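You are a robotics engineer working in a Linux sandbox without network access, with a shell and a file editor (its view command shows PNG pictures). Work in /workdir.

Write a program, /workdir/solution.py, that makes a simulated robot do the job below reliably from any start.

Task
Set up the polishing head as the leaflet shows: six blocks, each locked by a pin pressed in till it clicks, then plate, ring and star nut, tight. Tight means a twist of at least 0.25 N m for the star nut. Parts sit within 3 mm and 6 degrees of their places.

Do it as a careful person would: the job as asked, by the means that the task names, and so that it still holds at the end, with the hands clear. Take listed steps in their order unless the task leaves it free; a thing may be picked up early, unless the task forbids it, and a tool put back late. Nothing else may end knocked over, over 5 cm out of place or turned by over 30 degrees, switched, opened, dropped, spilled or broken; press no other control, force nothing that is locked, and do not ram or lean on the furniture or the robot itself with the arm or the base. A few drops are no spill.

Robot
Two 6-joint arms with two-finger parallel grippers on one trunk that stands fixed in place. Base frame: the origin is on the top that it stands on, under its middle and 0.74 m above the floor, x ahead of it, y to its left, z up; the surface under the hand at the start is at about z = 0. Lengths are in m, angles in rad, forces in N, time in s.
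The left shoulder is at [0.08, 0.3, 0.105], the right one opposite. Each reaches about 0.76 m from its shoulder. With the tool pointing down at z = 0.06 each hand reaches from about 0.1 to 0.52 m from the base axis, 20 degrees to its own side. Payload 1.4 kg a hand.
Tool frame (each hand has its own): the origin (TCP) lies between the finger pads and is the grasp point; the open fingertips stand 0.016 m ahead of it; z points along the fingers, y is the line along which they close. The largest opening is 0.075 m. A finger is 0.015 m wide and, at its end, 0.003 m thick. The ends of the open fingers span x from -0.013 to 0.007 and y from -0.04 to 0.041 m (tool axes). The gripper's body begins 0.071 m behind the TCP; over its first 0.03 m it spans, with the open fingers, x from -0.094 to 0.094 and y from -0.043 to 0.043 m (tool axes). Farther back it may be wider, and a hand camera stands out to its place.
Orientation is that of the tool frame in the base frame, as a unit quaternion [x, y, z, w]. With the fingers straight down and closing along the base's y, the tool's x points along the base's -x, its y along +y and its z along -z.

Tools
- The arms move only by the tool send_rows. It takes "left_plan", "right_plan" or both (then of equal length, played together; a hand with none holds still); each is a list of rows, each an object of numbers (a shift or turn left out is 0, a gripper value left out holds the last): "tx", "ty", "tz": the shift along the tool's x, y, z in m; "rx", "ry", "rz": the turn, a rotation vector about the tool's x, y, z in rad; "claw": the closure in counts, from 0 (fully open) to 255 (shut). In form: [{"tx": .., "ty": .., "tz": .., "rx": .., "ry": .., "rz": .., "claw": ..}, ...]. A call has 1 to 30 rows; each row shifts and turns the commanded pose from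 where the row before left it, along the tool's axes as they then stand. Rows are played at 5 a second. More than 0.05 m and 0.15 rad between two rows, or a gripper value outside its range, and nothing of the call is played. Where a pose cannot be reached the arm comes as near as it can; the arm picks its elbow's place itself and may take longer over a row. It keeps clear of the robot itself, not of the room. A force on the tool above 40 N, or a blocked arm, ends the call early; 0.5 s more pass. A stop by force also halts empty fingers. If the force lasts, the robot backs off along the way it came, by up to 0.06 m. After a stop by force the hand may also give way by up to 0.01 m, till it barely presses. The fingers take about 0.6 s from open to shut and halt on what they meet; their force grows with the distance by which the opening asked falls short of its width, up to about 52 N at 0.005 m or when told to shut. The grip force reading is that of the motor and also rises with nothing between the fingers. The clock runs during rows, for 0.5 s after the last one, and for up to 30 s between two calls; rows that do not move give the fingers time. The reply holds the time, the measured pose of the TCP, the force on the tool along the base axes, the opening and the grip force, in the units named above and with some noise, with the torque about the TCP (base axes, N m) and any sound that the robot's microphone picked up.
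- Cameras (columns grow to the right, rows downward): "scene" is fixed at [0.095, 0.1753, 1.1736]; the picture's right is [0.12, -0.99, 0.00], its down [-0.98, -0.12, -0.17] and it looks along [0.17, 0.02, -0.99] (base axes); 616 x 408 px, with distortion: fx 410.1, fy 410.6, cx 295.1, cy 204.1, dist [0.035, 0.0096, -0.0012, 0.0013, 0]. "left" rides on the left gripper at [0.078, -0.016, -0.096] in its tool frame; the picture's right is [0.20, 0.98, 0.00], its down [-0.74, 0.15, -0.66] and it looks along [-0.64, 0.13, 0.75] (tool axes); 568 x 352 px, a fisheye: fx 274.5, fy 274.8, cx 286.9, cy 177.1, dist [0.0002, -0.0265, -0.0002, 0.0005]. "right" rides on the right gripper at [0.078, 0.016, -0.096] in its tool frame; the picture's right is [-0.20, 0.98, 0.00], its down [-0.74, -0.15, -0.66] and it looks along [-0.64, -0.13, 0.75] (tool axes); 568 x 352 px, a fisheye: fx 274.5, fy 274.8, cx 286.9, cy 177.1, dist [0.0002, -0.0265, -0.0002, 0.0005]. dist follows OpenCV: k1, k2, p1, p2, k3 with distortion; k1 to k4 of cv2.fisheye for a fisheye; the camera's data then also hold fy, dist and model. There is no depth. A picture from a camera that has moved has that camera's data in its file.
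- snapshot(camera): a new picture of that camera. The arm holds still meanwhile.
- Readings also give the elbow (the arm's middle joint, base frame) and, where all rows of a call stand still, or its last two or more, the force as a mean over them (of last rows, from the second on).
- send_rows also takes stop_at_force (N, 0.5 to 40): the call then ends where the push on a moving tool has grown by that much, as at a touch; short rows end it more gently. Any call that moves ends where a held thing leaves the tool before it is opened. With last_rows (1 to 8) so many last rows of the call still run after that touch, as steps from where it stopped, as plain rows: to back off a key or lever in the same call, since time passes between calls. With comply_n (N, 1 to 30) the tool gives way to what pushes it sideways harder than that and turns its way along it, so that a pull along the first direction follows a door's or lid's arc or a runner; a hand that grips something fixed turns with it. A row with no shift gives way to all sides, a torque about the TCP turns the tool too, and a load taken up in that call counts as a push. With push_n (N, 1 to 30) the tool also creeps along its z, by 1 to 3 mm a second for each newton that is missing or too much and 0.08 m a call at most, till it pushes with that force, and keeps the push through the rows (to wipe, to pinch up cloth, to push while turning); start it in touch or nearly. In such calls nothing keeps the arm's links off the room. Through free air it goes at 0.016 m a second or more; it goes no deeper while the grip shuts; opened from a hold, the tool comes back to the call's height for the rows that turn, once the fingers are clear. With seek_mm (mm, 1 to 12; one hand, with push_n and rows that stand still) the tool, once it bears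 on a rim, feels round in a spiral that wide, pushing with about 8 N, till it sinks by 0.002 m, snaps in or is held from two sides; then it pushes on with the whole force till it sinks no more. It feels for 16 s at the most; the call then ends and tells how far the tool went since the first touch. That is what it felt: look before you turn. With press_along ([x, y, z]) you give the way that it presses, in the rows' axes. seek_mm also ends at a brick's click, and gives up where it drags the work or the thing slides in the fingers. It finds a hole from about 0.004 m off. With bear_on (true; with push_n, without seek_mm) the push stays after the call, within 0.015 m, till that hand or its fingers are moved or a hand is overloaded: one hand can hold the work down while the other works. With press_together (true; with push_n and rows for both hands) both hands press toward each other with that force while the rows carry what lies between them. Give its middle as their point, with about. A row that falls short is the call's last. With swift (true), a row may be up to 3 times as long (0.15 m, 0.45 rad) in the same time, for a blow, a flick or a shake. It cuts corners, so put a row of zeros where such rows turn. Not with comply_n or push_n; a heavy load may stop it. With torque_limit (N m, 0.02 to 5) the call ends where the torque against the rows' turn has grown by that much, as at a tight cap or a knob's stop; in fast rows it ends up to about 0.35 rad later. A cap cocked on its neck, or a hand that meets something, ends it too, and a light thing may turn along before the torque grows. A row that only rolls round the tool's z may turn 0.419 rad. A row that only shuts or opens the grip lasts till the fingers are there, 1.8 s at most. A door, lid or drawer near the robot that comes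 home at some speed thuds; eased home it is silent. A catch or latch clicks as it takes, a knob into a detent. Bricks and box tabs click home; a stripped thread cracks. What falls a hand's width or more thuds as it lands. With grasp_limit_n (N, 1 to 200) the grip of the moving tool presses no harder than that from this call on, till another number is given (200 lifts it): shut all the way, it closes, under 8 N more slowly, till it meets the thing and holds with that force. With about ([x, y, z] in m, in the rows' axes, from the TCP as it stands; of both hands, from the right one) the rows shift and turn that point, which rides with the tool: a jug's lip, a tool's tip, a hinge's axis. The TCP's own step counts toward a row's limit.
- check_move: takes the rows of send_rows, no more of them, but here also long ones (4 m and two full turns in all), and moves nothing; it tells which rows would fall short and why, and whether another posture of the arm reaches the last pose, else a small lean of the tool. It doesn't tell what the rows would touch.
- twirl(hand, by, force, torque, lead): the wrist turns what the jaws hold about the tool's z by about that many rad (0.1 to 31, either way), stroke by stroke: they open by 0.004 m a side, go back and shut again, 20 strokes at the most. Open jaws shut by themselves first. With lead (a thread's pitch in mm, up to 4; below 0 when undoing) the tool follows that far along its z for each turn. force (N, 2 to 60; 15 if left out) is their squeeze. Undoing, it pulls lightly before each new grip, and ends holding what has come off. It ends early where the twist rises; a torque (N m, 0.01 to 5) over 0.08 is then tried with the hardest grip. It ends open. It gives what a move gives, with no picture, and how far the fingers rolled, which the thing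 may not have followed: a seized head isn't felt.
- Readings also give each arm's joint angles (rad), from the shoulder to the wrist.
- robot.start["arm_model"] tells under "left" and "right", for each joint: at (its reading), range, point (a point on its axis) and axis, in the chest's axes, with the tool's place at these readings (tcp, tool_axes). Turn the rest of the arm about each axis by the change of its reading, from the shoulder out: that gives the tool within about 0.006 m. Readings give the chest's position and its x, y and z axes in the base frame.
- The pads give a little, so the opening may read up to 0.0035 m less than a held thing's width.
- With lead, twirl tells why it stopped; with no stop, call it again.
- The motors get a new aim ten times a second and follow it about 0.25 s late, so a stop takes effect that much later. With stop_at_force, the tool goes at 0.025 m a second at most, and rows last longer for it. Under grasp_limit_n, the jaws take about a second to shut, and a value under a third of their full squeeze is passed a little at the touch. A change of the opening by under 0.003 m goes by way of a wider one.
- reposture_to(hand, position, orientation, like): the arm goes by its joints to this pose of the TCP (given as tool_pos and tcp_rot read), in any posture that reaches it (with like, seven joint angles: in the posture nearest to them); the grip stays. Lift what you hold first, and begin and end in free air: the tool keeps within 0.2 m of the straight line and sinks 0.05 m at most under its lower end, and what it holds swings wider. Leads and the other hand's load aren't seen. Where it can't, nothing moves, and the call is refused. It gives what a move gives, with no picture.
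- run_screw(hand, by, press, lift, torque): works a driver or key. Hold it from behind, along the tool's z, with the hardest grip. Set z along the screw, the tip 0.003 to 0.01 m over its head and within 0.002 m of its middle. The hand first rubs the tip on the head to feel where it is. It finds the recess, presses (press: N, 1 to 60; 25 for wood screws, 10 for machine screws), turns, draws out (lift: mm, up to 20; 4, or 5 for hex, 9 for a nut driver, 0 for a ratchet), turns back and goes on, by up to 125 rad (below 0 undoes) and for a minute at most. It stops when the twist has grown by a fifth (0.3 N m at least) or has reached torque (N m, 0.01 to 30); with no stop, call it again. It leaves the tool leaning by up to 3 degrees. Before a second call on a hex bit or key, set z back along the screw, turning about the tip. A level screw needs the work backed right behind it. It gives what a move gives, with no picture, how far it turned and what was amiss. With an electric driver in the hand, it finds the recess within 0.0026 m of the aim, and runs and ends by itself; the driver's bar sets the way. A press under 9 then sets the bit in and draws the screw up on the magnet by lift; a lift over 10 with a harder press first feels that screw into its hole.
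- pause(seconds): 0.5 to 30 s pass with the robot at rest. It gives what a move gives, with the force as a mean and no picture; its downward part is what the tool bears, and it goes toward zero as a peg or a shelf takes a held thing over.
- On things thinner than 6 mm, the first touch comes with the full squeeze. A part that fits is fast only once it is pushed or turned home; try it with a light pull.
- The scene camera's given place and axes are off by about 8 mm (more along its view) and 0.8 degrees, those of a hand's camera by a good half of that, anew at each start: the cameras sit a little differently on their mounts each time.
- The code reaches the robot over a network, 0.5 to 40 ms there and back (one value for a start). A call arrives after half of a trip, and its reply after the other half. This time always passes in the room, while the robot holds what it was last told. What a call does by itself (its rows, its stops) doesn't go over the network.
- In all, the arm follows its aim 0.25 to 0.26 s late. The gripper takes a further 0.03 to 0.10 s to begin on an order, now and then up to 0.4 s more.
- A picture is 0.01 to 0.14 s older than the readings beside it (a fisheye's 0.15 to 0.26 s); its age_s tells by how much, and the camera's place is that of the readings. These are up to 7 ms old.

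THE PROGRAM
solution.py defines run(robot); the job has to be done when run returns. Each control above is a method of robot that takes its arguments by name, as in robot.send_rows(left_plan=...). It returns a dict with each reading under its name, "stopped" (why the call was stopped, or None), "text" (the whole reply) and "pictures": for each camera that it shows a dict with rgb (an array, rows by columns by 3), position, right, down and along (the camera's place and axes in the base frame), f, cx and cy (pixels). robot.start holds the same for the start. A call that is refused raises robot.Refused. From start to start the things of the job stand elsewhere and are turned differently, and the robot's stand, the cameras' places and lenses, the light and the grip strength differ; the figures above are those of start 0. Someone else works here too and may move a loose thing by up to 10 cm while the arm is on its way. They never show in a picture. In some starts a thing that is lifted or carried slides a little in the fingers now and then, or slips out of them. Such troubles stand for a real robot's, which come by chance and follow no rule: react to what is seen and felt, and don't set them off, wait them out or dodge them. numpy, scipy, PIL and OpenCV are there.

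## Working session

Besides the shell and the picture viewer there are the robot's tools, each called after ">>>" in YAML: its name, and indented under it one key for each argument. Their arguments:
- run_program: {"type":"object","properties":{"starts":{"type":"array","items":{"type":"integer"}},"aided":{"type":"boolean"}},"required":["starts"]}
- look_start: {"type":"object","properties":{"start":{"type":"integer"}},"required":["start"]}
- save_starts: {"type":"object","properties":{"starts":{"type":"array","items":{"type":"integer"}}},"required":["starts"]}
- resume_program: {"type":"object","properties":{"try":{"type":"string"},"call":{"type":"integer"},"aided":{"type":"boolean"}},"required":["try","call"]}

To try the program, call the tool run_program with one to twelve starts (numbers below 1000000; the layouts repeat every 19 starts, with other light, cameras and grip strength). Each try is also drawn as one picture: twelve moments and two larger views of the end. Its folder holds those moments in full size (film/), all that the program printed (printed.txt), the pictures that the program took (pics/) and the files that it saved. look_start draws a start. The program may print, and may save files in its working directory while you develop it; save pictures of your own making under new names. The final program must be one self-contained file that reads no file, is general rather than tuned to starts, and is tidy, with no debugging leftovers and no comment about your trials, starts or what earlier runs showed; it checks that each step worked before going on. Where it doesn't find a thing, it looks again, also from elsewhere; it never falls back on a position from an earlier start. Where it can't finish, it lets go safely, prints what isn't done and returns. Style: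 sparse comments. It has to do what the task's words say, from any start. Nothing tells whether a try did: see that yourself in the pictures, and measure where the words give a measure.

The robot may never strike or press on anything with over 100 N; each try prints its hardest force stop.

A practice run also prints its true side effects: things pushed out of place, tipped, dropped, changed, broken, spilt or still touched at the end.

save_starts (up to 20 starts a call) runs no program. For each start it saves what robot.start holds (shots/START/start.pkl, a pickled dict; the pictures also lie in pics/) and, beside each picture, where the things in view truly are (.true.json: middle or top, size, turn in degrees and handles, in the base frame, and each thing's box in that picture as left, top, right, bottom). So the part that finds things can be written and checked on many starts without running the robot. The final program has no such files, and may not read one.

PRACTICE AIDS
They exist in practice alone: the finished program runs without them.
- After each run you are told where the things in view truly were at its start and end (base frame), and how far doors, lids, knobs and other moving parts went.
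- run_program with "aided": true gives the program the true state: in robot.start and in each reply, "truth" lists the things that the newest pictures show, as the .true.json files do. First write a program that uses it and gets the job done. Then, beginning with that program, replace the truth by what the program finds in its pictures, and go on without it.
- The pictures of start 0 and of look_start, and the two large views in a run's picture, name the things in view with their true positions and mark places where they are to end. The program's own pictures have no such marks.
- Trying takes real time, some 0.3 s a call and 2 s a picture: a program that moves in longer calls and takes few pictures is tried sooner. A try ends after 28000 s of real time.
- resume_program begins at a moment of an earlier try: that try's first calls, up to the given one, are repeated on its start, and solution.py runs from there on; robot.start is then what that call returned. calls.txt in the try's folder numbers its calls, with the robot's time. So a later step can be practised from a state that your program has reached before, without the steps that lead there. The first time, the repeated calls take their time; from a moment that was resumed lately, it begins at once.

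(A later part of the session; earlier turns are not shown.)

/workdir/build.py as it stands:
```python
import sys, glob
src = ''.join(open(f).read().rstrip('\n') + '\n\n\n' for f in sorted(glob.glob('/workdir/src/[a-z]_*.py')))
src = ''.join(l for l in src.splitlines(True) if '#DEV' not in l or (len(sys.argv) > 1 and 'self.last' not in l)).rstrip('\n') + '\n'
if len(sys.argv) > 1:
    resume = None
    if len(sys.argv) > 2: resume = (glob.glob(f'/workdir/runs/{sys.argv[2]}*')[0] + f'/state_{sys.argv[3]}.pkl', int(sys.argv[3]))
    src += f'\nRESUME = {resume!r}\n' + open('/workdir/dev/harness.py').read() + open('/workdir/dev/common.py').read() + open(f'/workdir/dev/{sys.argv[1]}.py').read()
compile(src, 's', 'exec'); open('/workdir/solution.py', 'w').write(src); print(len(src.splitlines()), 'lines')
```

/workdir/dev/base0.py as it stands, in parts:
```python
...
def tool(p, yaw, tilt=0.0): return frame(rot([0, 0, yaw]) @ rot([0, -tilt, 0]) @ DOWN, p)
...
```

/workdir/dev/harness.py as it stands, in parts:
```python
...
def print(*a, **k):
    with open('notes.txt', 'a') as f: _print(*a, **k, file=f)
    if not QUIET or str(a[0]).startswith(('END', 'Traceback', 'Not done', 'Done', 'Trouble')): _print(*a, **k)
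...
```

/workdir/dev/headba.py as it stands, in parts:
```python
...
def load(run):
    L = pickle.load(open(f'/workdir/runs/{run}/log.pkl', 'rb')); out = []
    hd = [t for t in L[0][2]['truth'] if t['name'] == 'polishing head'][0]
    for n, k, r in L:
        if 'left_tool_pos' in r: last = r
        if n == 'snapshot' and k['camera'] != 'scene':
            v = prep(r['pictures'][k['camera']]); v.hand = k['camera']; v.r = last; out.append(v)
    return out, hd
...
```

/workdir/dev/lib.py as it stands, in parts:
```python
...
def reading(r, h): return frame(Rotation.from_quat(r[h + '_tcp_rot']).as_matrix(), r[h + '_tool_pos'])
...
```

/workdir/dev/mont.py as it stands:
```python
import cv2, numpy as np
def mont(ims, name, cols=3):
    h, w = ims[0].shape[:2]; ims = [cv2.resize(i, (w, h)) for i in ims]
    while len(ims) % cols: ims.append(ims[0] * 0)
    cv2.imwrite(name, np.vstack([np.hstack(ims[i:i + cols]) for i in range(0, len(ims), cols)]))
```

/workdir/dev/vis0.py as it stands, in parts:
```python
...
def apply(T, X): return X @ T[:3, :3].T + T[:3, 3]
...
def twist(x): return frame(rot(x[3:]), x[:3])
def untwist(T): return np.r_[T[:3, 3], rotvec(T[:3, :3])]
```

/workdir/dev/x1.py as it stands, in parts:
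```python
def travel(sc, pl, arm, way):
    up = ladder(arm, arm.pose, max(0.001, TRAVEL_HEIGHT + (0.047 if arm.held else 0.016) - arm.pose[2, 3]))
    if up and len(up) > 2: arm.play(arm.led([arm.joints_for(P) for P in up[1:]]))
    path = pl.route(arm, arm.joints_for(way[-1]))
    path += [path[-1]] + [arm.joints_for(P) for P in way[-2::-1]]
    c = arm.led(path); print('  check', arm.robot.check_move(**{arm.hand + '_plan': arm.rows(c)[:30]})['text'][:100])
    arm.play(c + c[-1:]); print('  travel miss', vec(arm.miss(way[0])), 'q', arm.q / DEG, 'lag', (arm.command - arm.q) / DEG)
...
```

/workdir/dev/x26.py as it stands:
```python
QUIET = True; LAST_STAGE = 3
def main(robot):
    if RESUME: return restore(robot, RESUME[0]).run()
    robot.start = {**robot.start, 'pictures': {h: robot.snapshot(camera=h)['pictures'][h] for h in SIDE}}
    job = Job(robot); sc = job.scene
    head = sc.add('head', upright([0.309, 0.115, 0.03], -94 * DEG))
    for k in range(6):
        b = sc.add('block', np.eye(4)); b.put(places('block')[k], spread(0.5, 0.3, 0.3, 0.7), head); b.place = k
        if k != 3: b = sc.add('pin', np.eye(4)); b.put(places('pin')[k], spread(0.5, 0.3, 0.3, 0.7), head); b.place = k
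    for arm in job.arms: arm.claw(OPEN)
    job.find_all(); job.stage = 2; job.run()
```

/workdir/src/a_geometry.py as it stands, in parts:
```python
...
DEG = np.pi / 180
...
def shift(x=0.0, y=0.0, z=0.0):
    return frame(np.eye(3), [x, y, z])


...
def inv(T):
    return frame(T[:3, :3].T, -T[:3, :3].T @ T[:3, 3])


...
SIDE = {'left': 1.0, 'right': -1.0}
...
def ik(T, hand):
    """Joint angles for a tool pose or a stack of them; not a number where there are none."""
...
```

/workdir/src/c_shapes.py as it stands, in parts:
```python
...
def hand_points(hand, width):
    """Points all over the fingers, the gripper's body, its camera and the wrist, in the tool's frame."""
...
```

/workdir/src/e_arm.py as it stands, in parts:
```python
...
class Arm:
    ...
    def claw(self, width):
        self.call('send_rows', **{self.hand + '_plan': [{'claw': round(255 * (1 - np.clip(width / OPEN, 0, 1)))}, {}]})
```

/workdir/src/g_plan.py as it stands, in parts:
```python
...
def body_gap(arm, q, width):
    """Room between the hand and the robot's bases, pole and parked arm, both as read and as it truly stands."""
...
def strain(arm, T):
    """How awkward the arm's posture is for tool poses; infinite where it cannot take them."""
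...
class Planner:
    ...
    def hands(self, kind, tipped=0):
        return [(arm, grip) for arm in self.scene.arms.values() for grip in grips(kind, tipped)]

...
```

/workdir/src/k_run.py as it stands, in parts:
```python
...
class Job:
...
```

View /workdir/runs/046_start55/film.png

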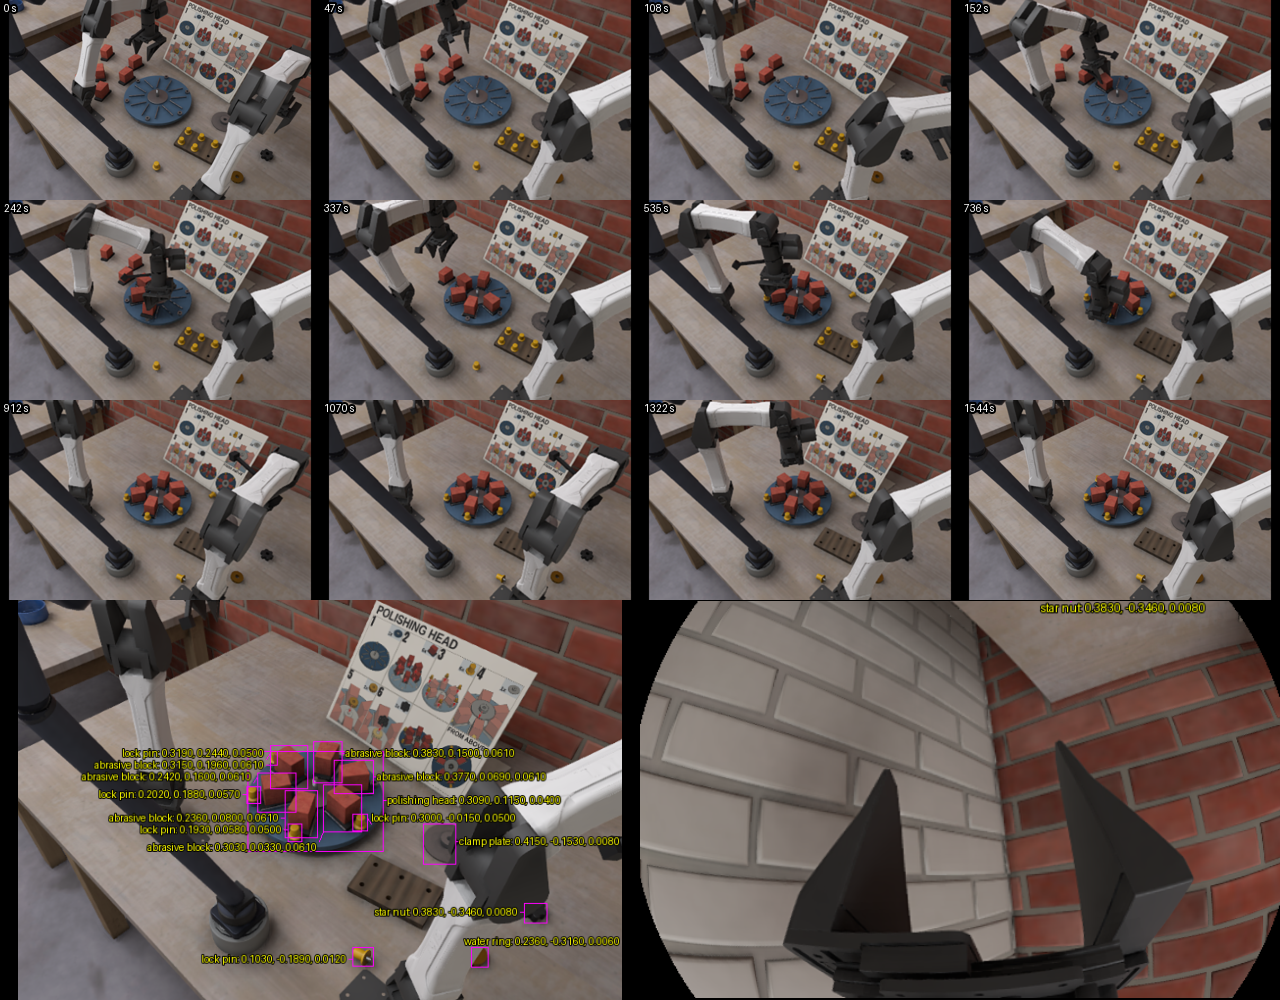

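```bash
cd /workdir && sed -i 's/if k != 3: b = sc.add(.pin., np.eye(4)); b.put(places(.pin.)\[k\]/if k not in (1, 3): b = sc.add("pin", np.eye(4)); b.put(shift(0, 0, 0.007 * (k == 4)) @ places("pin")[k]/' dev/x26.py && grep -n "k not in" dev/x26.py && python3 build.py x26
```

```text
9:        if k not in (1, 3): b = sc.add("pin", np.eye(4)); b.put(shift(0, 0, 0.007 * (k == 4)) @ places("pin")[k], spread(0.5, 0.3, 0.3, 0.7), head); b.place = k
2077 lines
```

>>> resume_program:
  try: "runs/045_start55"
  call: 768

```text
start 55: the program ran to its end; ended at 1854 s after 318 calls; force stops 0; side effects: none; picture: runs/047_start55/film.png
truly, at the start (base frame, m): polishing head middle [0.309, 0.115, 0.04], turned -94.0 degrees; abrasive block middle [0.173, 0.321, 0.029], turned 21.0 degrees; abrasive block middle [0.248, 0.429, 0.029], turned -128.0 degrees; abrasive block middle [0.315, 0.32, 0.029], turned 7.0 degrees; abrasive block middle [0.413, 0.364, 0.029], turned 0.0 degrees; abrasive block middle [0.369, 0.531, 0.029], turned 22.0 degrees; clamp plate middle [0.415, -0.153, 0.008], turned -68.0 degrees; water ring middle [0.236, -0.316, 0.006], turned 118.0 degrees; lock pin middle [0.212, -0.098, 0.021], turned -79.0 degrees; lock pin middle [0.222, -0.151, 0.021], turned -79.0 degrees; lock pin middle [0.076, -0.1, 0.017], turned 74.0 degrees; lock pin middle [0.265, -0.087, 0.021], turned -79.0 degrees; lock pin middle [0.275, -0.14, 0.021], turned -79.0 degrees; lock pin middle [0.285, -0.194, 0.021], turned -79.0 degrees; star nut middle [0.383, -0.346, 0.008], turned 37.0 degrees; pin holder middle [0.248, -0.146, 0.007], turned -79.0 degrees
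truly, at the end (base frame, m): polishing head middle [0.309, 0.115, 0.04], turned -94.0 degrees; abrasive block middle [0.315, 0.196, 0.061], turned 85.0 degrees; abrasive block middle [0.236, 0.08, 0.061], turned -154.0 degrees; abrasive block middle [0.242, 0.16, 0.061], turned 146.0 degrees; abrasive block middle [0.377, 0.069, 0.061], turned -34.0 degrees; abrasive block middle [0.303, 0.033, 0.061], turned -94.0 degrees; abrasive block middle [0.383, 0.15, 0.061], turned 26.0 degrees; clamp plate middle [0.415, -0.153, 0.008], turned -68.0 degrees; water ring middle [0.236, -0.316, 0.006], turned 118.0 degrees; lock pin middle [0.193, 0.058, 0.05], turned -162.0 degrees; lock pin middle [0.202, 0.188, 0.057], turned -65.0 degrees; lock pin middle [0.103, -0.189, 0.012], turned -5.0 degrees; lock pin middle [0.319, 0.244, 0.05], turned 41.0 degrees; lock pin middle [0.3, -0.015, 0.05], turned 176.0 degrees; star nut middle [0.383, -0.346, 0.008], turned 37.0 degrees; pin holder middle [0.248, -0.145, 0.007], turned -79.0 degrees
Trouble: no room to grip the pin.
Trouble: the right arm cannot go that way.
Trouble: the right arm cannot go that way.
Trouble: the right arm cannot go that way.
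Trouble: no pin is found that can be put in place.
Trouble: the right arm cannot go that way.
Trouble: the right arm cannot go that way.
Trouble: the right arm cannot go that way.
Trouble: the right arm cannot go that way.
Trouble: no pin is found that can be put in place.
Trouble: the left arm cannot go that way.
Trouble: the pin has been moved.
Trouble: the pin has been moved.
Trouble: the right arm cannot go that way.
Trouble: the right arm cannot go that way.
Trouble: the right arm cannot go that way.
Not done: fitting the lock pins, fitting the clamp plate, fitting the water ring, fitting the star nut, tightening the star nut.
END calls 318 sim 1854.2 real 757 waiting 719
```

```bash
cd /workdir && grep -v "two orders" runs/047_start55/notes.txt | cut -c1-200 | awk '/found pin|MOVE|Trouble|looked|short|\] look/' | sed -n 1,200p | cut -c1-140 | grep -v "look left.*bl7" | head -90; python3 - <<'E'
import pickle
L=pickle.load(open('/workdir/runs/047_start55/log.pkl','rb'))
for i,(n,k,r) in enumerate(L):
    if n=='check_move' and 'fall short' in r.get('text',''):
        h=list(k)[0][:-5]
        last=next(L[j][2] for j in range(i,0,-1) if 'left_tool_pos' in L[j][2])
        print(i,h,len(list(k.values())[0]),last[h+'_tool_pos'],r['text'].split('\n')[0][:330])
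E
```

```text
   found pin 102 [ 0.52 -0.04  0.02] 163 0.95 20
  [23] look left 0.1s bl6:1.00/1
  [37] look right 0.2s he0:0.90/0 pi10:0.97/1 pi2:1.00/1 bl1:0.97/2 bl9:0.89/1 bl7:0.84/0 bl3:0.86/1 pi8:0.74/0 bl6:0.96/0 bl4:0.93/1
  [40] look right 0.2s he0:0.91/0 pi2:0.95/0 bl1:0.95/1 pi10:0.94/1 bl9:0.85/1 bl3:0.77/1 bl7:0.92/0 pi8:0.80/0! bl4:0.78/1 pi11:0.65/0! bl6
  [43] look right 0.2s he0:0.92/1 pi10:0.96/0 bl9:0.93/1 pi2:1.00/1 bl1:0.94/1 bl7:0.84/0 pi8:0.74/1 bl3:0.93/0 bl6:0.95/0 bl4:0.94/0
  [46] look right 0.1s pi2:0.96/1 bl1:0.80/0
  [49] look right 0.0s pl13:0.68/1!
  [54] look right 0.1s pl13:0.79/2 ho12:0.84/1 nu14:0.77/1
  [57] look right 0.0s nu14:0.84/1 pl13:1.00/1 ho12:0.75/1
  [69] look left 0.1s he0:1.00/2 bl6:0.97/1 bl4:0.91/1 pi5:0.93/0!
  [72] look left 0.0s 
  [78] look right 0.1s ho12:0.85/1 pi2:0.92/1 pi10:0.93/0 bl1:0.91/1 bl9:0.81/1 pl13:1.00/1 bl3:1.00/0! bl7:0.92/0 bl4:0.96/0 bl6:0.84/0
  [81] look right 0.1s ri15:1.00/1 ho12:0.82/1 nu14:0.91/1 pi2:0.96/1 pl13:1.00/1 pi10:0.91/1 bl1:0.97/0 bl9:0.87/0 bl3:0.88/0 bl4:0.96/0 bl
  [84] look right 0.0s ri15:1.00/1 ho12:1.00/1 nu14:0.81/0 pl13:0.94/2
  [87] look right 0.0s 
MOVE pin 87 1498.5 [ 0.52 -0.04  0.02] left None tilt 72 0.0178
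  [93] look left 0.1s he0:1.00/1 bl3:0.94/2 pi11:1.00/1 pl13:1.00/2
  [99] look left 0.1s he0:0.94/1 bl3:0.00/0! pi11:1.00/1 pl13:1.00/2
  [116] look left 0.0s pi11:1.00/2
  [118] look left 0.0s pi11:0.98/0
MOVE pin 118 1539.1 [0.36 0.42 0.  ] left 3 tilt 0 0.0178
  [121] look left 0.1s pi11:0.96/1 pi8:0.96/0 bl6:0.88/0 bl4:0.88/0 bl9:1.00/0 bl3:1.00/0! bl1:1.00/0!
  [126] look left 0.1s pi11:1.00/1 bl6:1.00/0 bl4:0.87/0 pi5:0.53/0!
  [161] look left 0.0s 
  [177] look right 0.1s he0:1.00/0! pl13:0.89/1 ho12:0.74/0 pi2:0.96/0 ri15:0.72/0 bl1:0.90/0
  [180] look right 0.0s nu14:0.91/1 ri15:0.85/0! pl13:0.71/1
  [185] look right 0.1s pl13:0.75/1 ho12:0.83/1 nu14:0.79/0
  [188] look right 0.0s nu14:0.76/1 ri15:0.85/0 pl13:1.00/0 ho12:0.75/1
   found pin 102 [ 0.11 -0.21  0.02] 97 0.95 18
MOVE pin 194 1656.5 [ 0.11 -0.21  0.02] left None tilt 72 0.0178
  [197] look left 0.1s pi16:0.91/2 ho12:1.00/1 ri15:1.00/2 pl13:0.97/1 nu14:1.00/0
Trouble: no room to grip the pin.
MOVE pin 197 1661.5 [ 0.11 -0.21  0.02] right None tilt 102 0.0345
  [205] look right 0.1s pi16:0.80/1 ho12:0.74/1 pi10:0.89/1 bl9:0.88/0
Trouble: the right arm cannot go that way.
MOVE pin 208 1678.6 [ 0.11 -0.21  0.02] right None tilt 102 0.0345
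  [211] look right 0.1s pi16:0.79/0 ho12:0.76/1 pi10:0.96/1 bl9:0.89/1 bl1:1.00/0! bl4:1.00/1
Trouble: the right arm cannot go that way.
MOVE pin 213 1683.3 [ 0.11 -0.21  0.02] right None tilt 102 0.0345
  [216] look right 0.1s pi16:0.81/0 ho12:0.90/0 pi10:0.88/1 bl9:0.92/0 bl1:1.00/0!
Trouble: the right arm cannot go that way.
A pin has to be looked for again.
Trouble: no pin is found that can be put in place.
  [221] look right 0.1s pl13:0.79/1 ho12:0.84/1 nu14:0.77/0
  [226] look right 0.1s he0:1.00/0 pl13:0.87/1 ho12:0.71/1 pi2:0.87/0 ri15:0.72/0 bl1:0.91/0
  [231] look right 0.0s nu14:0.85/1 ri15:0.88/0 pl13:1.00/0 ho12:0.69/1
   found pin 102 [ 0.11 -0.21  0.02] 100 0.79 15
MOVE pin 231 1717.6 [ 0.11 -0.21  0.02] right None tilt 102 0.0345
  [234] look right 0.1s pi16:0.80/0 ho12:0.79/1 pi10:0.93/1 bl9:0.85/0 bl1:1.00/0
Trouble: the right arm cannot go that way.
MOVE pin 236 1726.4 [ 0.11 -0.21  0.02] right None tilt 102 0.0345
  [239] look right 0.1s pi16:0.79/1 ho12:0.81/1 pi10:0.93/1 bl9:0.81/1 bl1:1.00/0! bl4:0.93/0!
Trouble: the right arm cannot go that way.
MOVE pin 241 1731.0 [ 0.11 -0.21  0.02] right None tilt 102 0.0345
  [244] look right 0.1s pi16:0.79/1 ho12:0.96/1 ri15:0.94/0 pi10:0.93/1 bl9:0.92/0 bl1:0.94/0 pl13:1.00/1 bl7:0.69/0! bl6:0.80/1
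Trouble: the right arm cannot go that way.
MOVE pin 247 1736.5 [ 0.11 -0.21  0.02] right None tilt 102 0.0345
  [250] look right 0.1s pi16:0.89/1 ho12:1.00/0 pi10:0.96/1 bl9:0.96/0 bl1:1.00/0!
Trouble: the right arm cannot go that way.
A pin has to be looked for again.
Trouble: no pin is found that can be put in place.
  [256] look right 0.1s pl13:0.83/1 ho12:0.83/1 nu14:0.83/0
  [261] look right 0.1s he0:1.00/0 pl13:0.84/1 ho12:0.70/1 pi2:0.92/0 ri15:0.75/0 bl1:0.93/0
  [266] look right 0.0s nu14:0.82/1 ri15:0.85/0 pl13:1.00/0 ho12:0.77/1
  [271] look right 0.1s ho12:0.85/1 pi2:0.88/1 pi10:0.92/0! bl1:0.94/1 bl9:0.88/1 pl13:1.00/0 nu14:0.88/0 bl4:0.96/0 bl6:0.89/0
  [274] look right 0.0s nu14:0.88/1 ri15:0.84/1 pl13:0.44/0!
   found pin 180 [ 0.1  -0.19  0.03] 161 0.79 15
MOVE pin 280 1798.8 [ 0.1  -0.19  0.03] left None tilt 130 0.027
  [283] look left 0.1s pi16:0.61/2 ho12:1.00/1 ri15:1.00/1 pl13:1.00/1 nu14:0.93/0
Trouble: the left arm cannot go that way.
MOVE pin 288 1809.7 [ 0.1  -0.19  0.03] left None tilt 130 0.027
  [291] look left 0.0s pi16:0.38/1! ho12:1.00/1 ri15:1.00/1 nu14:0.85/1!
A pin has to be looked for again.
   found pin 102 [ 0.1  -0.21  0.02] 98 0.95 39
Trouble: the pin has been moved.
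MOVE pin 291 1814.6 [ 0.1  -0.21  0.02] right None tilt 102 0.0345
  [299] look right 0.1s pi16:0.38/1! ho12:0.76/0 pi10:0.93/1 bl9:0.92/0 bl1:1.00/0
A pin has to be looked for again.
   found pin 102 [ 0.11 -0.21  0.02] 97 0.8 28
Trouble: the pin has been moved.
MOVE pin 299 1829.9 [ 0.11 -0.21  0.02] right None tilt 102 0.0345
  [302] look right 0.1s pi16:0.79/0 ho12:0.81/1 pi10:0.96/1 bl9:0.88/0 bl1:1.00/0! bl4:0.85/0!
Trouble: the right arm cannot go that way.
MOVE pin 304 1836.2 [ 0.11 -0.21  0.02] right None tilt 102 0.0345
  [307] look right 0.1s pi16:0.79/1 ho12:0.98/1 ri15:0.86/0 pi10:0.96/1 bl9:0.93/0 bl1:1.00/0 pl13:1.00/1 bl6:0.88/0
Trouble: the right arm cannot go that way.
MOVE pin 310 1841.9 [ 0.11 -0.21  0.02] right None tilt 102 0.0345
  [313] look right 0.1s pi16:0.86/1 ho12:1.00/1 pi10:0.96/1 bl9:0.96/0 bl1:1.00/0!
Trouble: the right arm cannot go that way.
207 right 9 [0.1048, -0.191, 0.1165] right hand would fall short: row 5, 6 (row 5: the arm would meet the robot's body; short by 0.007 m and 0.0 rad; no clear posture reaches the last pose from here; it does with the tool turned by [-0.471, 0.017, 0.209] rad about the base axes)
212 right 9 [0.1048, -0.1878, 0.1147] right hand would fall short: row 5, 6 (row 5: the arm would meet the robot's body; short by 0.007 m and 0.0 rad; no clear posture reaches the last pose from here; it does with the tool turned by [-0.506, -0.017, 0.122] rad about the base axes)
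217 right 10 [0.1071, -0.1891, 0.115] right hand would fall short: row 6, 7 (row 6: the arm would meet the robot's body; short by 0.008 m and 0.0 rad; no clear posture reaches the last pose from here; it does with the tool turned by [-0.419, 0.035, 0.314] rad about the base axes)
235 right 9 [0.1049, -0.1894, 0.1151] right hand would fall short: row 5, 6 (row 5: the arm would meet the robot's body; short by 0.006 m and 0.0 rad; no clear posture reaches the last pose from here; it does with the tool turned by [-0.471, 0.0, 0.209] rad about the base axes)
240 right 9 [0.1048, -0.1889, 0.1154] right hand would fall short: row 5, 6 (row 5: the arm would meet the robot's body; short by 0.006 m and 0.0 rad; no clear posture reaches the last pose from here; it does with the tool turned by [-0.506, -0.017, 0.122] rad about the base axes)
246 right 9 [0.1041, -0.188, 0.115] right hand would fall short: row 5, 6 (row 5: the arm would meet the robot's body; short by 0.006 m and 0.0 rad; no clear posture reaches the last pose from here; it does with the tool turned by [-0.524, -0.035, 0.017] rad about the base axes)
252 right 10 [0.1081, -0.1881, 0.1159] right hand would fall short: row 6, 7 (row 6: the arm would meet the robot's body; short by 0.007 m and 0.0 rad; no clear posture reaches the last pose from here; it does with the tool turned by [-0.419, 0.052, 0.297] rad about the base axes)
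287 left 6 [0.0996, -0.1828, 0.0843] left hand would fall short: row 1, 2, 3 (row 1: the arm would meet the robot's body; short by 0.007 m and 0.017 rad; no clear posture reaches the last pose from here; it does with the tool turned by [-0.017, 0.332, -0.401] rad about the base axes)
303 right 9 [0.1053, -0.1874, 0.1153] right hand would fall short: row 5, 6 (row 5: the arm would meet the robot's body; short by 0.006 m and 0.0 rad; no clear posture reaches the last pose from here; it does with the tool turned by [-0.506, -0.017, 0.122] rad about the base axes)
309 right 9 [0.1036, -0.1893, 0.1148] right hand would fall short: row 5, 6 (row 5: the arm would meet the robot's body; short by 0.006 m and 0.0 rad; no clear posture reaches the last pose from here; it does with the tool turned by [-0.524, -0.035, 0.017] rad about the base axes)
315 right 10 [0.108, -0.1888, 0.1158] right hand would fall short: row 6, 7 (row 6: the arm would meet the robot's body; short by 0.007 m and 0.0 rad; no clear posture reaches the last pose from here; it does with the tool turned by [-0.419, 0.052, 0.297] rad about the base axes)
```

```bash
cd /workdir/dev && cat > up7.py <<'E'
from lib import *
L=pickle.load(open('/workdir/runs/047_start55/log.pkl','rb'))
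for i,(n,k,r) in enumerate(L):
    if n=='check_move' and 'fall short' in r.get('text',''):
        h=list(k)[0][:-5]
        last=next(L[j][2] for j in range(i,0,-1) if 'left_tool_pos' in L[j][2])
        T=reading(last,h); first=int(r['text'].split('row ')[1].split(',')[0].split(' ')[0])
        for j,row in enumerate(list(k.values())[0][:first+1]):
            T=T@twist(np.array([row[c] for c in ('tx','ty','tz','rx','ry','rz')]))
            if j+1>=first-1:
                q=ik(T,h); X=apply(T,hand_points(h,round(last[h+'_grip_width'],3)))
                d=np.hypot(X[:,0]-.06,abs(X[:,1])-.3)-.074+np.maximum(X[:,2]-.15,0); m=d.argmin()
                print(i,h,j+1,'*' if j+1>=first else ' ',T[:3,3],(q/DEG).round(),'gap',d.min().round(3),X[m],hand_points(h,round(last[h+'_grip_width'],3))[m], 'z',T[:3,2].round(2),'x',T[:3,0].round(2))
E
python3 up7.py; ls -t k*.py n*.py p*.py q*.py r*.py x*.py| head -60 | xargs grep -l "body" 
```

```text
207 right 4   [ 0.11  -0.19   0.078] [ 37.  -8. 131.  77.  11. -35.] gap 0.013 [ 0.099 -0.222  0.068] [ 0.007 -0.031  0.015] z [-0.39 -0.05 -0.92] x [-0.92  0.02  0.39]
207 right 5 * [ 0.11  -0.191  0.067] [ 37.  -7. 133.  75.  11. -35.] gap 0.012 [ 0.098 -0.223  0.058] [ 0.007 -0.031  0.015] z [-0.39 -0.05 -0.92] x [-0.92  0.02  0.39]
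207 right 6 * [ 0.11  -0.191  0.062] [ 37.  -7. 134.  73.  11. -35.] gap 0.012 [ 0.098 -0.223  0.052] [ 0.007 -0.031  0.015] z [-0.39 -0.05 -0.92] x [-0.92  0.02  0.39]
212 right 4   [ 0.097 -0.193  0.079] [ 43. -20. 135.  75.   9. -39.] gap -0.004 [ 0.111 -0.252  0.145] [ 0.005 -0.06  -0.067] z [-0.24 -0.01 -0.97] x [-0.97 -0.04  0.25]
212 right 5 * [ 0.097 -0.193  0.068] [ 43. -19. 137.  73.   9. -39.] gap -0.004 [ 0.11  -0.252  0.135] [ 0.005 -0.06  -0.067] z [-0.25 -0.01 -0.97] x [-0.97 -0.04  0.25]
212 right 6 * [ 0.096 -0.193  0.063] [ 43. -19. 138.  71.   9. -39.] gap -0.005 [ 0.11  -0.252  0.129] [ 0.005 -0.06  -0.067] z [-0.25 -0.01 -0.97] x [-0.97 -0.04  0.25]
217 right 5   [ 0.11  -0.19   0.078] [ 33.   2. 129.  80.  15. -32.] gap 0.012 [ 0.096 -0.222  0.072] [ 0.007 -0.031  0.015] z [-0.56 -0.05 -0.83] x [-0.83  0.07  0.56]
217 right 6 * [ 0.11  -0.19   0.068] [ 32.   3. 131.  78.  15. -32.] gap 0.012 [ 0.096 -0.222  0.061] [ 0.007 -0.031  0.015] z [-0.56 -0.05 -0.83] x [-0.83  0.07  0.56]
217 right 7 * [ 0.11  -0.191  0.062] [ 32.   3. 131.  76.  15. -32.] gap 0.012 [ 0.096 -0.222  0.056] [ 0.007 -0.031  0.015] z [-0.56 -0.05 -0.83] x [-0.83  0.07  0.56]
235 right 4   [ 0.109 -0.185  0.079] [ 37.  -8. 131.  77.  12. -37.] gap 0.016 [ 0.12  -0.233  0.121] [ 0.006 -0.049 -0.041] z [-0.4  -0.04 -0.91] x [-0.92  0.03  0.4 ]
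235 right 5 * [ 0.109 -0.185  0.068] [ 37.  -7. 133.  75.  12. -37.] gap 0.016 [ 0.119 -0.233  0.111] [ 0.006 -0.049 -0.041] z [-0.4  -0.04 -0.91] x [-0.92  0.03  0.4 ]
235 right 6 * [ 0.109 -0.185  0.063] [ 37.  -6. 134.  73.  12. -37.] gap 0.016 [ 0.119 -0.233  0.105] [ 0.006 -0.049 -0.041] z [-0.4  -0.04 -0.91] x [-0.92  0.03  0.4 ]
240 right 4   [ 0.103 -0.187  0.083] [ 44. -18. 133.  76.   8. -41.] gap 0.004 [ 0.115 -0.245  0.15 ] [ 0.005 -0.06  -0.067] z [-0.23 -0.02 -0.97] x [-0.97 -0.04  0.23]
240 right 5 * [ 0.102 -0.187  0.073] [ 44. -18. 135.  73.   8. -41.] gap 0.003 [ 0.115 -0.246  0.14 ] [ 0.005 -0.06  -0.067] z [-0.23 -0.02 -0.97] x [-0.97 -0.04  0.23]
240 right 6 * [ 0.102 -0.187  0.067] [ 44. -18. 136.  72.   8. -41.] gap 0.003 [ 0.115 -0.246  0.134] [ 0.005 -0.06  -0.067] z [-0.23 -0.02 -0.97] x [-0.97 -0.04  0.23]
246 right 4   [ 0.102 -0.186  0.084] [ 52. -28. 135.  73.   2. -48.] gap -0.001 [ 0.103 -0.24   0.15 ] [ 0.005 -0.053 -0.067] z [-0.03  0.01 -1.  ] x [-1.   -0.07  0.03]
246 right 5 * [ 0.102 -0.186  0.073] [ 52. -28. 138.  71.   2. -48.] gap -0.001 [ 0.102 -0.24   0.139] [ 0.005 -0.053 -0.067] z [-0.03  0.01 -1.  ] x [-1.   -0.07  0.03]
246 right 6 * [ 0.102 -0.186  0.067] [ 52. -28. 139.  70.   2. -48.] gap -0.001 [ 0.102 -0.24   0.134] [ 0.005 -0.053 -0.067] z [-0.03  0.01 -1.  ] x [-1.   -0.07  0.03]
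252 right 5   [ 0.11  -0.19   0.079] [ 33.   2. 129.  81.  15. -32.] gap 0.012 [ 0.095 -0.222  0.073] [ 0.007 -0.032  0.015] z [-0.56 -0.05 -0.82] x [-0.82  0.08  0.56]
252 right 6 * [ 0.11  -0.19   0.068] [ 33.   3. 130.  78.  15. -32.] gap 0.012 [ 0.095 -0.222  0.062] [ 0.007 -0.032  0.015] z [-0.56 -0.05 -0.82] x [-0.82  0.08  0.56]
252 right 7 * [ 0.11  -0.19   0.063] [ 33.   4. 131.  77.  15. -32.] gap 0.012 [ 0.095 -0.222  0.057] [ 0.007 -0.032  0.015] z [-0.56 -0.05 -0.82] x [-0.82  0.08  0.56]
287 left 1 * [ 0.105 -0.182  0.08 ] [-83.  16. 110.   3.  -6.  -3.] gap 0.032 [ 0.077 -0.196  0.074] [-0.004 -0.027  0.015] z [-0.01 -0.78 -0.63] x [-0.03  0.63 -0.78]
287 left 2 * [ 0.105 -0.182  0.069] [-83.  17. 111.   1.  -6.  -3.] gap 0.032 [ 0.077 -0.196  0.063] [-0.004 -0.027  0.015] z [-0.01 -0.78 -0.63] x [-0.03  0.63 -0.78]
303 right 4   [ 0.097 -0.193  0.079] [ 43. -19. 135.  76.   8. -40.] gap -0.004 [ 0.111 -0.252  0.146] [ 0.005 -0.06  -0.067] z [-0.24 -0.03 -0.97] x [-0.97 -0.03  0.25]
303 right 5 * [ 0.097 -0.193  0.068] [ 43. -19. 137.  73.   8. -40.] gap -0.005 [ 0.11  -0.252  0.135] [ 0.005 -0.06  -0.067] z [-0.24 -0.03 -0.97] x [-0.97 -0.03  0.25]
303 right 6 * [ 0.096 -0.194  0.063] [ 43. -18. 138.  72.   8. -40.] gap -0.005 [ 0.11  -0.252  0.13 ] [ 0.005 -0.06  -0.067] z [-0.24 -0.03 -0.97] x [-0.97 -0.03  0.25]
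309 right 4   [ 0.102 -0.187  0.083] [ 51. -28. 136.  73.   2. -48.] gap -0.002 [ 0.102 -0.241  0.15 ] [ 0.005 -0.053 -0.067] z [-0.03  0.01 -1.  ] x [-1.   -0.05  0.03]
309 right 5 * [ 0.102 -0.187  0.072] [ 51. -28. 138.  71.   2. -48.] gap -0.002 [ 0.101 -0.241  0.139] [ 0.005 -0.053 -0.067] z [-0.03  0.01 -1.  ] x [-1.   -0.05  0.03]
309 right 6 * [ 0.102 -0.187  0.067] [ 52. -28. 139.  70.   2. -48.] gap -0.002 [ 0.101 -0.241  0.133] [ 0.005 -0.053 -0.067] z [-0.03  0.01 -1.  ] x [-1.   -0.05  0.03]
315 right 5   [ 0.11  -0.19   0.079] [ 32.   1. 129.  81.  15. -32.] gap 0.011 [ 0.095 -0.222  0.073] [ 0.007 -0.032  0.015] z [-0.56 -0.05 -0.83] x [-0.83  0.08  0.56]
315 right 6 * [ 0.11  -0.19   0.068] [ 32.   3. 131.  78.  15. -32.] gap 0.011 [ 0.095 -0.222  0.063] [ 0.007 -0.032  0.015] z [-0.56 -0.05 -0.83] x [-0.83  0.09  0.56]
315 right 7 * [ 0.11  -0.19   0.063] [ 32.   3. 131.  77.  15. -32.] gap 0.011 [ 0.095 -0.222  0.057] [ 0.007 -0.032  0.015] z [-0.56 -0.05 -0.82] x [-0.83  0.09  0.56]
q2.py
p7.py
x22.py
p4.py
```

```bash
cd /workdir && ls runs/047_start55/film; python3 -c "
import cv2,glob,numpy as np
f=sorted(glob.glob('runs/047_start55/film/*'))
a=cv2.imread(f[-1]); print(a.shape)
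b=cv2.imread('runs/047_start55/fit_0291.jpg'); c=cv2.imread('runs/047_start55/fit_0302.jpg')
cv2.imwrite('v/a.png',np.vstack([b,c]))"
```

```text
00_1367s.png
01_1440s.png
02_1440s.png
03_1517s.png
04_1517s.png
05_1600s.png
06_1600s.png
07_1685s.png
08_1685s.png
09_1779s.png
10_1779s.png
11_1854s.png
(400, 640, 3)
```

View /workdir/v/a.png

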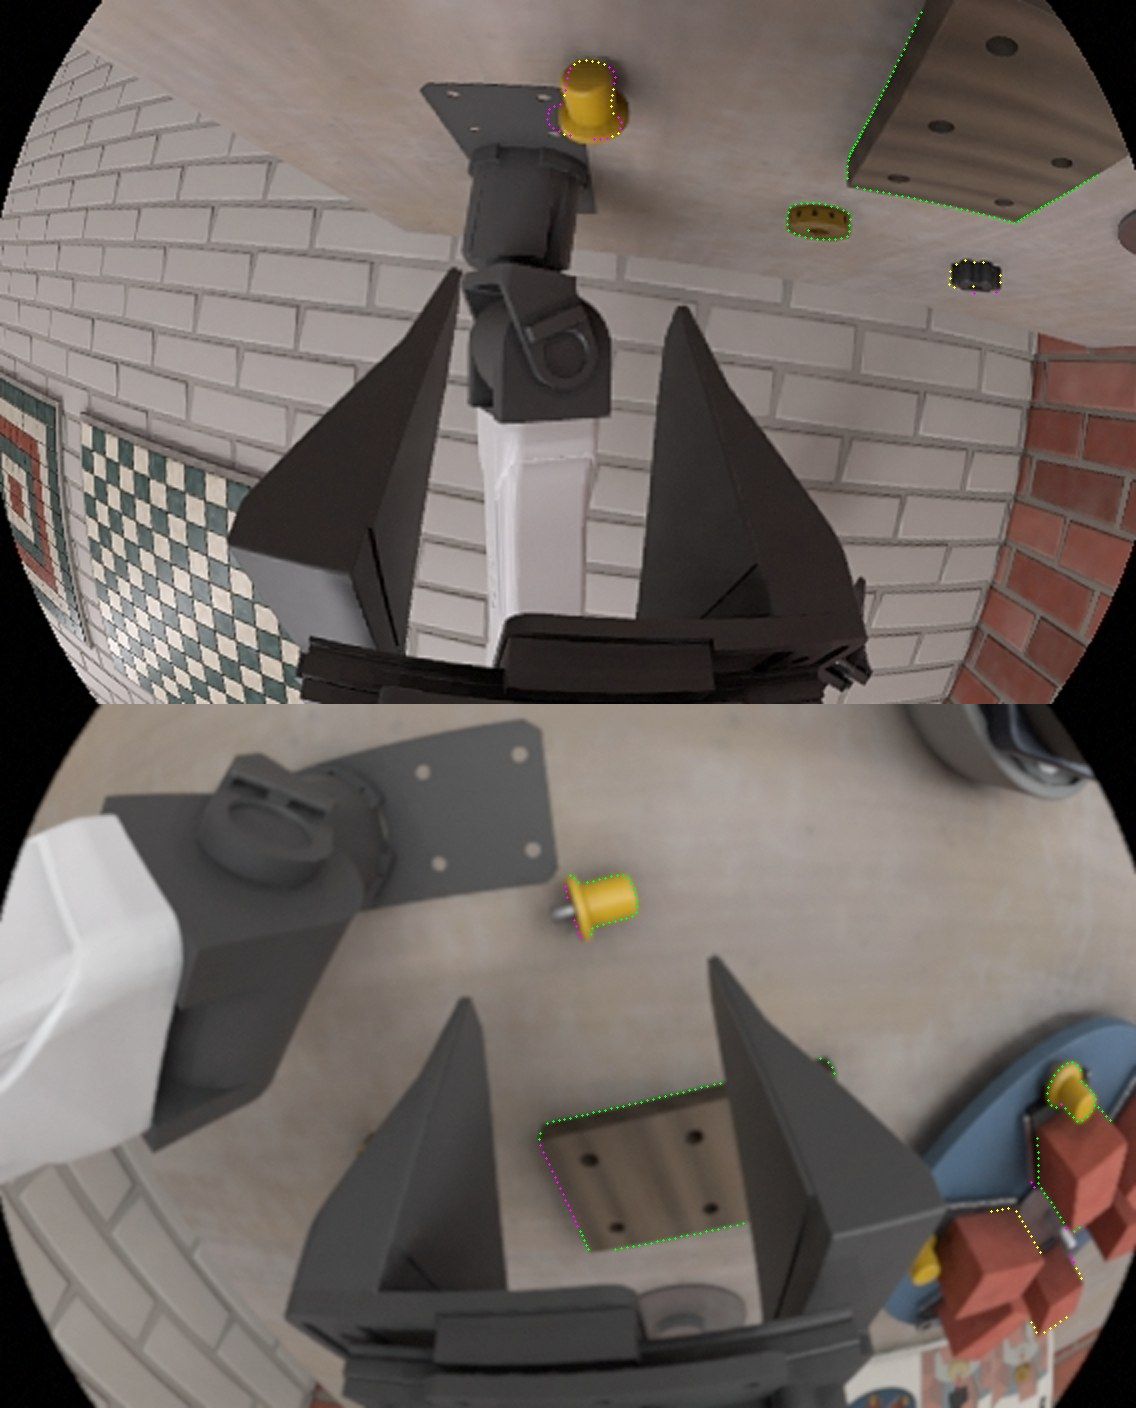

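```bash
cd /workdir && cat dev/x22.py; echo ----; cat dev/q2.py | head -40; grep -l "robot's body" runs/0[34]*/notes.txt | head -30; grep -h "body" runs/040_*/notes.txt runs/03[5-8]_*/notes.txt | cut -c1-330 | head -20
```

```text
def main(robot):
    job=Job(robot); hands=job.hands; L,R=job.arms; rng=np.random.default_rng(0); out=[]
    for arm,top,yaws in((R,tool([0.2,0.14,0.17],75*DEG,35*DEG),(40,110)),(L,tool([0.24,0.17,0.17],-30*DEG,0),(-150,80))):
        hands.travel(arm,top); n=0
        while n<110:
            T=tool([rng.uniform(.15,.2),rng.uniform(.19,.24),rng.uniform(.065,.095)],rng.uniform(*yaws)*DEG,rng.uniform(15,42)*DEG if arm is R else rng.uniform(-32,15)*DEG,rng.uniform(-10,10)*DEG)
            if strain(arm,T)==np.inf: continue
            q=ik(T,arm.hand); g=body_gap(arm,q)
            if not -0.035<g<0.006: continue
            n+=1; s=untwist(inv(arm.aim)@T)
            t=robot.check_move(**{arm.hand+'_plan':[dict(zip(('tx','ty','tz','rx','ry','rz'),s.tolist()))]})['text']
            out.append((arm.hand,T,q,g,t))
    pickle.dump(out,open('gaps.pkl','wb'))
QUIET=True
----
import sys,re; sys.path.insert(0,'/workdir/dev')
from lib import *
def Q(r,h):
    a,s=r[h+'_joint angles'],SIDE[h]; return np.array([-s*a[0],a[1],a[3],a[4],s*(a[5]-np.pi/2),s*a[6]])
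def segs(q,h):
    sh,el,en,wr,T=chain(q,h); b=arm_base(h)
    return {'base':(b*[1,1,0],b),'upper':(sh,el),'fore':(el,en),'wrist':(en,wr),'hand':(wr,apply(T,[-.044,0,-.07])),'fing':(apply(T,[-.044,0,-.07]),T[:3,3]),'cam':(apply(T,[.078,0,-.096]),apply(T,[.078,0,-.11]))}
def sd(a,b):
    A=np.linspace(*a,20);B=np.linspace(*b,20); return np.linalg.norm(A[:,None]-B,axis=2).min()
for run in sys.argv[1:]:
  for d in sorted(glob.glob(f'/workdir/runs/{run}_start*')):
    L=pickle.load(open(d+'/log.pkl','rb')); seen=set()
    for i,(n,k,r) in enumerate(L):
        if 'left_tool_pos' in r and n!='check_move': prev,last=(last if i else r),r
        t=r.get('text','')
        m=re.search(r'\(row (\d+): the arm would meet (the other arm|[^;]*); short by ([\d.]+)',t)
        if m and n=='check_move' and m.group(0) not in seen:
            seen.add(m.group(0)); h='left' if 'left_plan' in k else 'right'; o='left' if h=='right' else 'right'
            T=reading(last,h)
            for row in k[h+'_plan'][:int(m.group(1))]: T=T@twist(np.array([row.get(x,0) for x in('tx','ty','tz','rx','ry','rz')]))
            q=ik(T,h); A,B=segs(q,h),segs(Q(last,o),o)
            D=sorted((sd(A[a],B[b]),a,b) for a in A for b in B)[:3]
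            print(d[-11:],i,h,m.group(2),m.group(3),T[:3,3],(q/DEG).round(),(Q(last,o)/DEG).round(),[(a,b,round(x,3)) for x,a,b in D], 'gap',round(body_gap(SimpleNamespace(hand=h,true_joints=lambda q:q),q,0.017),3))
runs/031_start0/notes.txt
runs/031_start5/notes.txt
runs/031_start6/notes.txt
runs/031_start8/notes.txt
runs/037_start23/notes.txt
runs/037_start24/notes.txt
runs/040_start42/notes.txt
runs/040_start53/notes.txt
  [381] send_rows: left hand out of reach, approached as far as the arm can: row 4 (row 4: the arm would meet the robot's body; short by 0.004 m and 0.017 rad) | heard: snap
  [284] send_rows: left hand out of reach, approached as far as the arm can: row 1 (row 1: the arm would meet the robot's body; short by 0.005 m and 0.017 rad)
  [294] send_rows: left hand out of reach, approached as far as the arm can: row 2 (row 2: the arm would meet the robot's body; short by 0.011 m and 0.017 rad)
  [350] send_rows: left hand out of reach, approached as far as the arm can: row 3 (row 3: the arm would meet the robot's body; short by 0.007 m and 0.017 rad) | heard: snap
  [314] send_rows: left hand out of reach, approached as far as the arm can: row 2 (row 2: the arm would meet the robot's body; short by 0.007 m and 0.0 rad)
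  [325] send_rows: left hand out of reach, approached as far as the arm can: row 1 (row 1: the arm would meet the robot's body; short by 0.006 m and 0.052 rad)
```

```bash
cd /workdir && head -5 runs/045_start55/calls.txt; cat > dev/x27.py <<'E'
QUIET = True
def main(robot):
    robot.start = {**robot.start, 'pictures': {h: robot.snapshot(camera=h)['pictures'][h] for h in SIDE}}
    job=Job(robot); hands=job.hands; L,R=job.arms; rng=np.random.default_rng(0); out=[]
    row=lambda s: dict(zip(('tx','ty','tz','rx','ry','rz'),s.tolist()))
    for arm,w in ((R,.03),(L,.03),(R,.06),(L,.06)):
        hands.travel(arm,tool([0.18,-0.1,0.17],(60 if arm is R else -70)*DEG,20*DEG)); arm.claw(w); t0=time.time(); n=0
        while time.time()-t0<150 and n<200:
            T=tool([rng.uniform(.02,.16),rng.uniform(-.24,-.15),0.012],rng.uniform(-180,180)*DEG,rng.uniform(-50,55)*DEG,rng.uniform(-15,15)*DEG)
            Ts=[shift(0,0,z)@T for z in np.arange(24)[::-1]*.004]
            if max(strain(arm,P) for P in Ts[::4]+Ts[-1:])==np.inf or body_gap(arm,ik(Ts[0],arm.hand),w)<-0.02: continue
            n+=1; seq=[arm.aim,shift(0,0,.03)@Ts[0]]+Ts+[shift(0,0,.03)@Ts[0],arm.aim]
            try: t=robot.check_move(**{arm.hand+'_plan':[row(untwist(inv(a)@b)) for a,b in zip(seq,seq[1:])]})['text']
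            except robot.Refused: continue
            out.append((arm.hand,arm.width,seq,t))
        print('END',arm.hand,n,time.time()-t0)
    pickle.dump(out,open('gaps.pkl','wb'))
E
python3 build.py x27
```

```text
1 0.8 s reposture_to
2 1.4 s reposture_to
3 1.5 s check_move
4 4.4 s send_rows
5 4.4 s check_move
2083 lines
```

>>> resume_program:
  try: "runs/045_start55"
  call: 2

```text
start 55: the program ran to its end; ended at 61 s after 827 calls; force stops 0; side effects: none; picture: runs/048_start55/film.png
truly, at the start (base frame, m): polishing head middle [0.309, 0.115, 0.04], turned -94.0 degrees; abrasive block middle [0.173, 0.321, 0.029], turned 21.0 degrees; abrasive block middle [0.248, 0.429, 0.029], turned -128.0 degrees; abrasive block middle [0.315, 0.32, 0.029], turned 7.0 degrees; abrasive block middle [0.413, 0.364, 0.029], turned 0.0 degrees; abrasive block middle [0.369, 0.531, 0.029], turned 22.0 degrees; clamp plate middle [0.415, -0.153, 0.008], turned -68.0 degrees; water ring middle [0.236, -0.316, 0.006], turned 118.0 degrees; lock pin middle [0.212, -0.098, 0.021], turned -79.0 degrees; lock pin middle [0.222, -0.151, 0.021], turned -79.0 degrees; lock pin middle [0.076, -0.1, 0.017], turned 74.0 degrees; lock pin middle [0.265, -0.087, 0.021], turned -79.0 degrees; lock pin middle [0.275, -0.14, 0.021], turned -79.0 degrees; lock pin middle [0.285, -0.194, 0.021], turned -79.0 degrees; star nut middle [0.383, -0.346, 0.008], turned 37.0 degrees; pin holder middle [0.248, -0.146, 0.007], turned -79.0 degrees
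truly, at the end (base frame, m): polishing head middle [0.309, 0.115, 0.04], turned -94.0 degrees; abrasive block middle [0.173, 0.321, 0.029], turned 21.0 degrees; abrasive block middle [0.142, 0.43, 0.029], turned 51.0 degrees; abrasive block middle [0.248, 0.429, 0.029], turned -128.0 degrees; abrasive block middle [0.315, 0.32, 0.029], turned 7.0 degrees; abrasive block middle [0.413, 0.364, 0.029], turned 0.0 degrees; abrasive block middle [0.369, 0.531, 0.029], turned 22.0 degrees; clamp plate middle [0.415, -0.153, 0.008], turned -68.0 degrees; water ring middle [0.236, -0.316, 0.006], turned 118.0 degrees; lock pin middle [0.212, -0.098, 0.021], turned -79.0 degrees; lock pin middle [0.222, -0.151, 0.021], turned -79.0 degrees; lock pin middle [0.076, -0.1, 0.017], turned 74.0 degrees; lock pin middle [0.265, -0.087, 0.021], turned -79.0 degrees; lock pin middle [0.275, -0.14, 0.021], turned -79.0 degrees; lock pin middle [0.285, -0.194, 0.021], turned -79.0 degrees; star nut middle [0.383, -0.346, 0.008], turned 37.0 degrees
END right 200 109.70604252815247
END left 200 147.69799900054932
END right 200 110.16187334060669
END left 200 135.66472554206848
END calls 827 sim 59.4 real 560 waiting 556
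```

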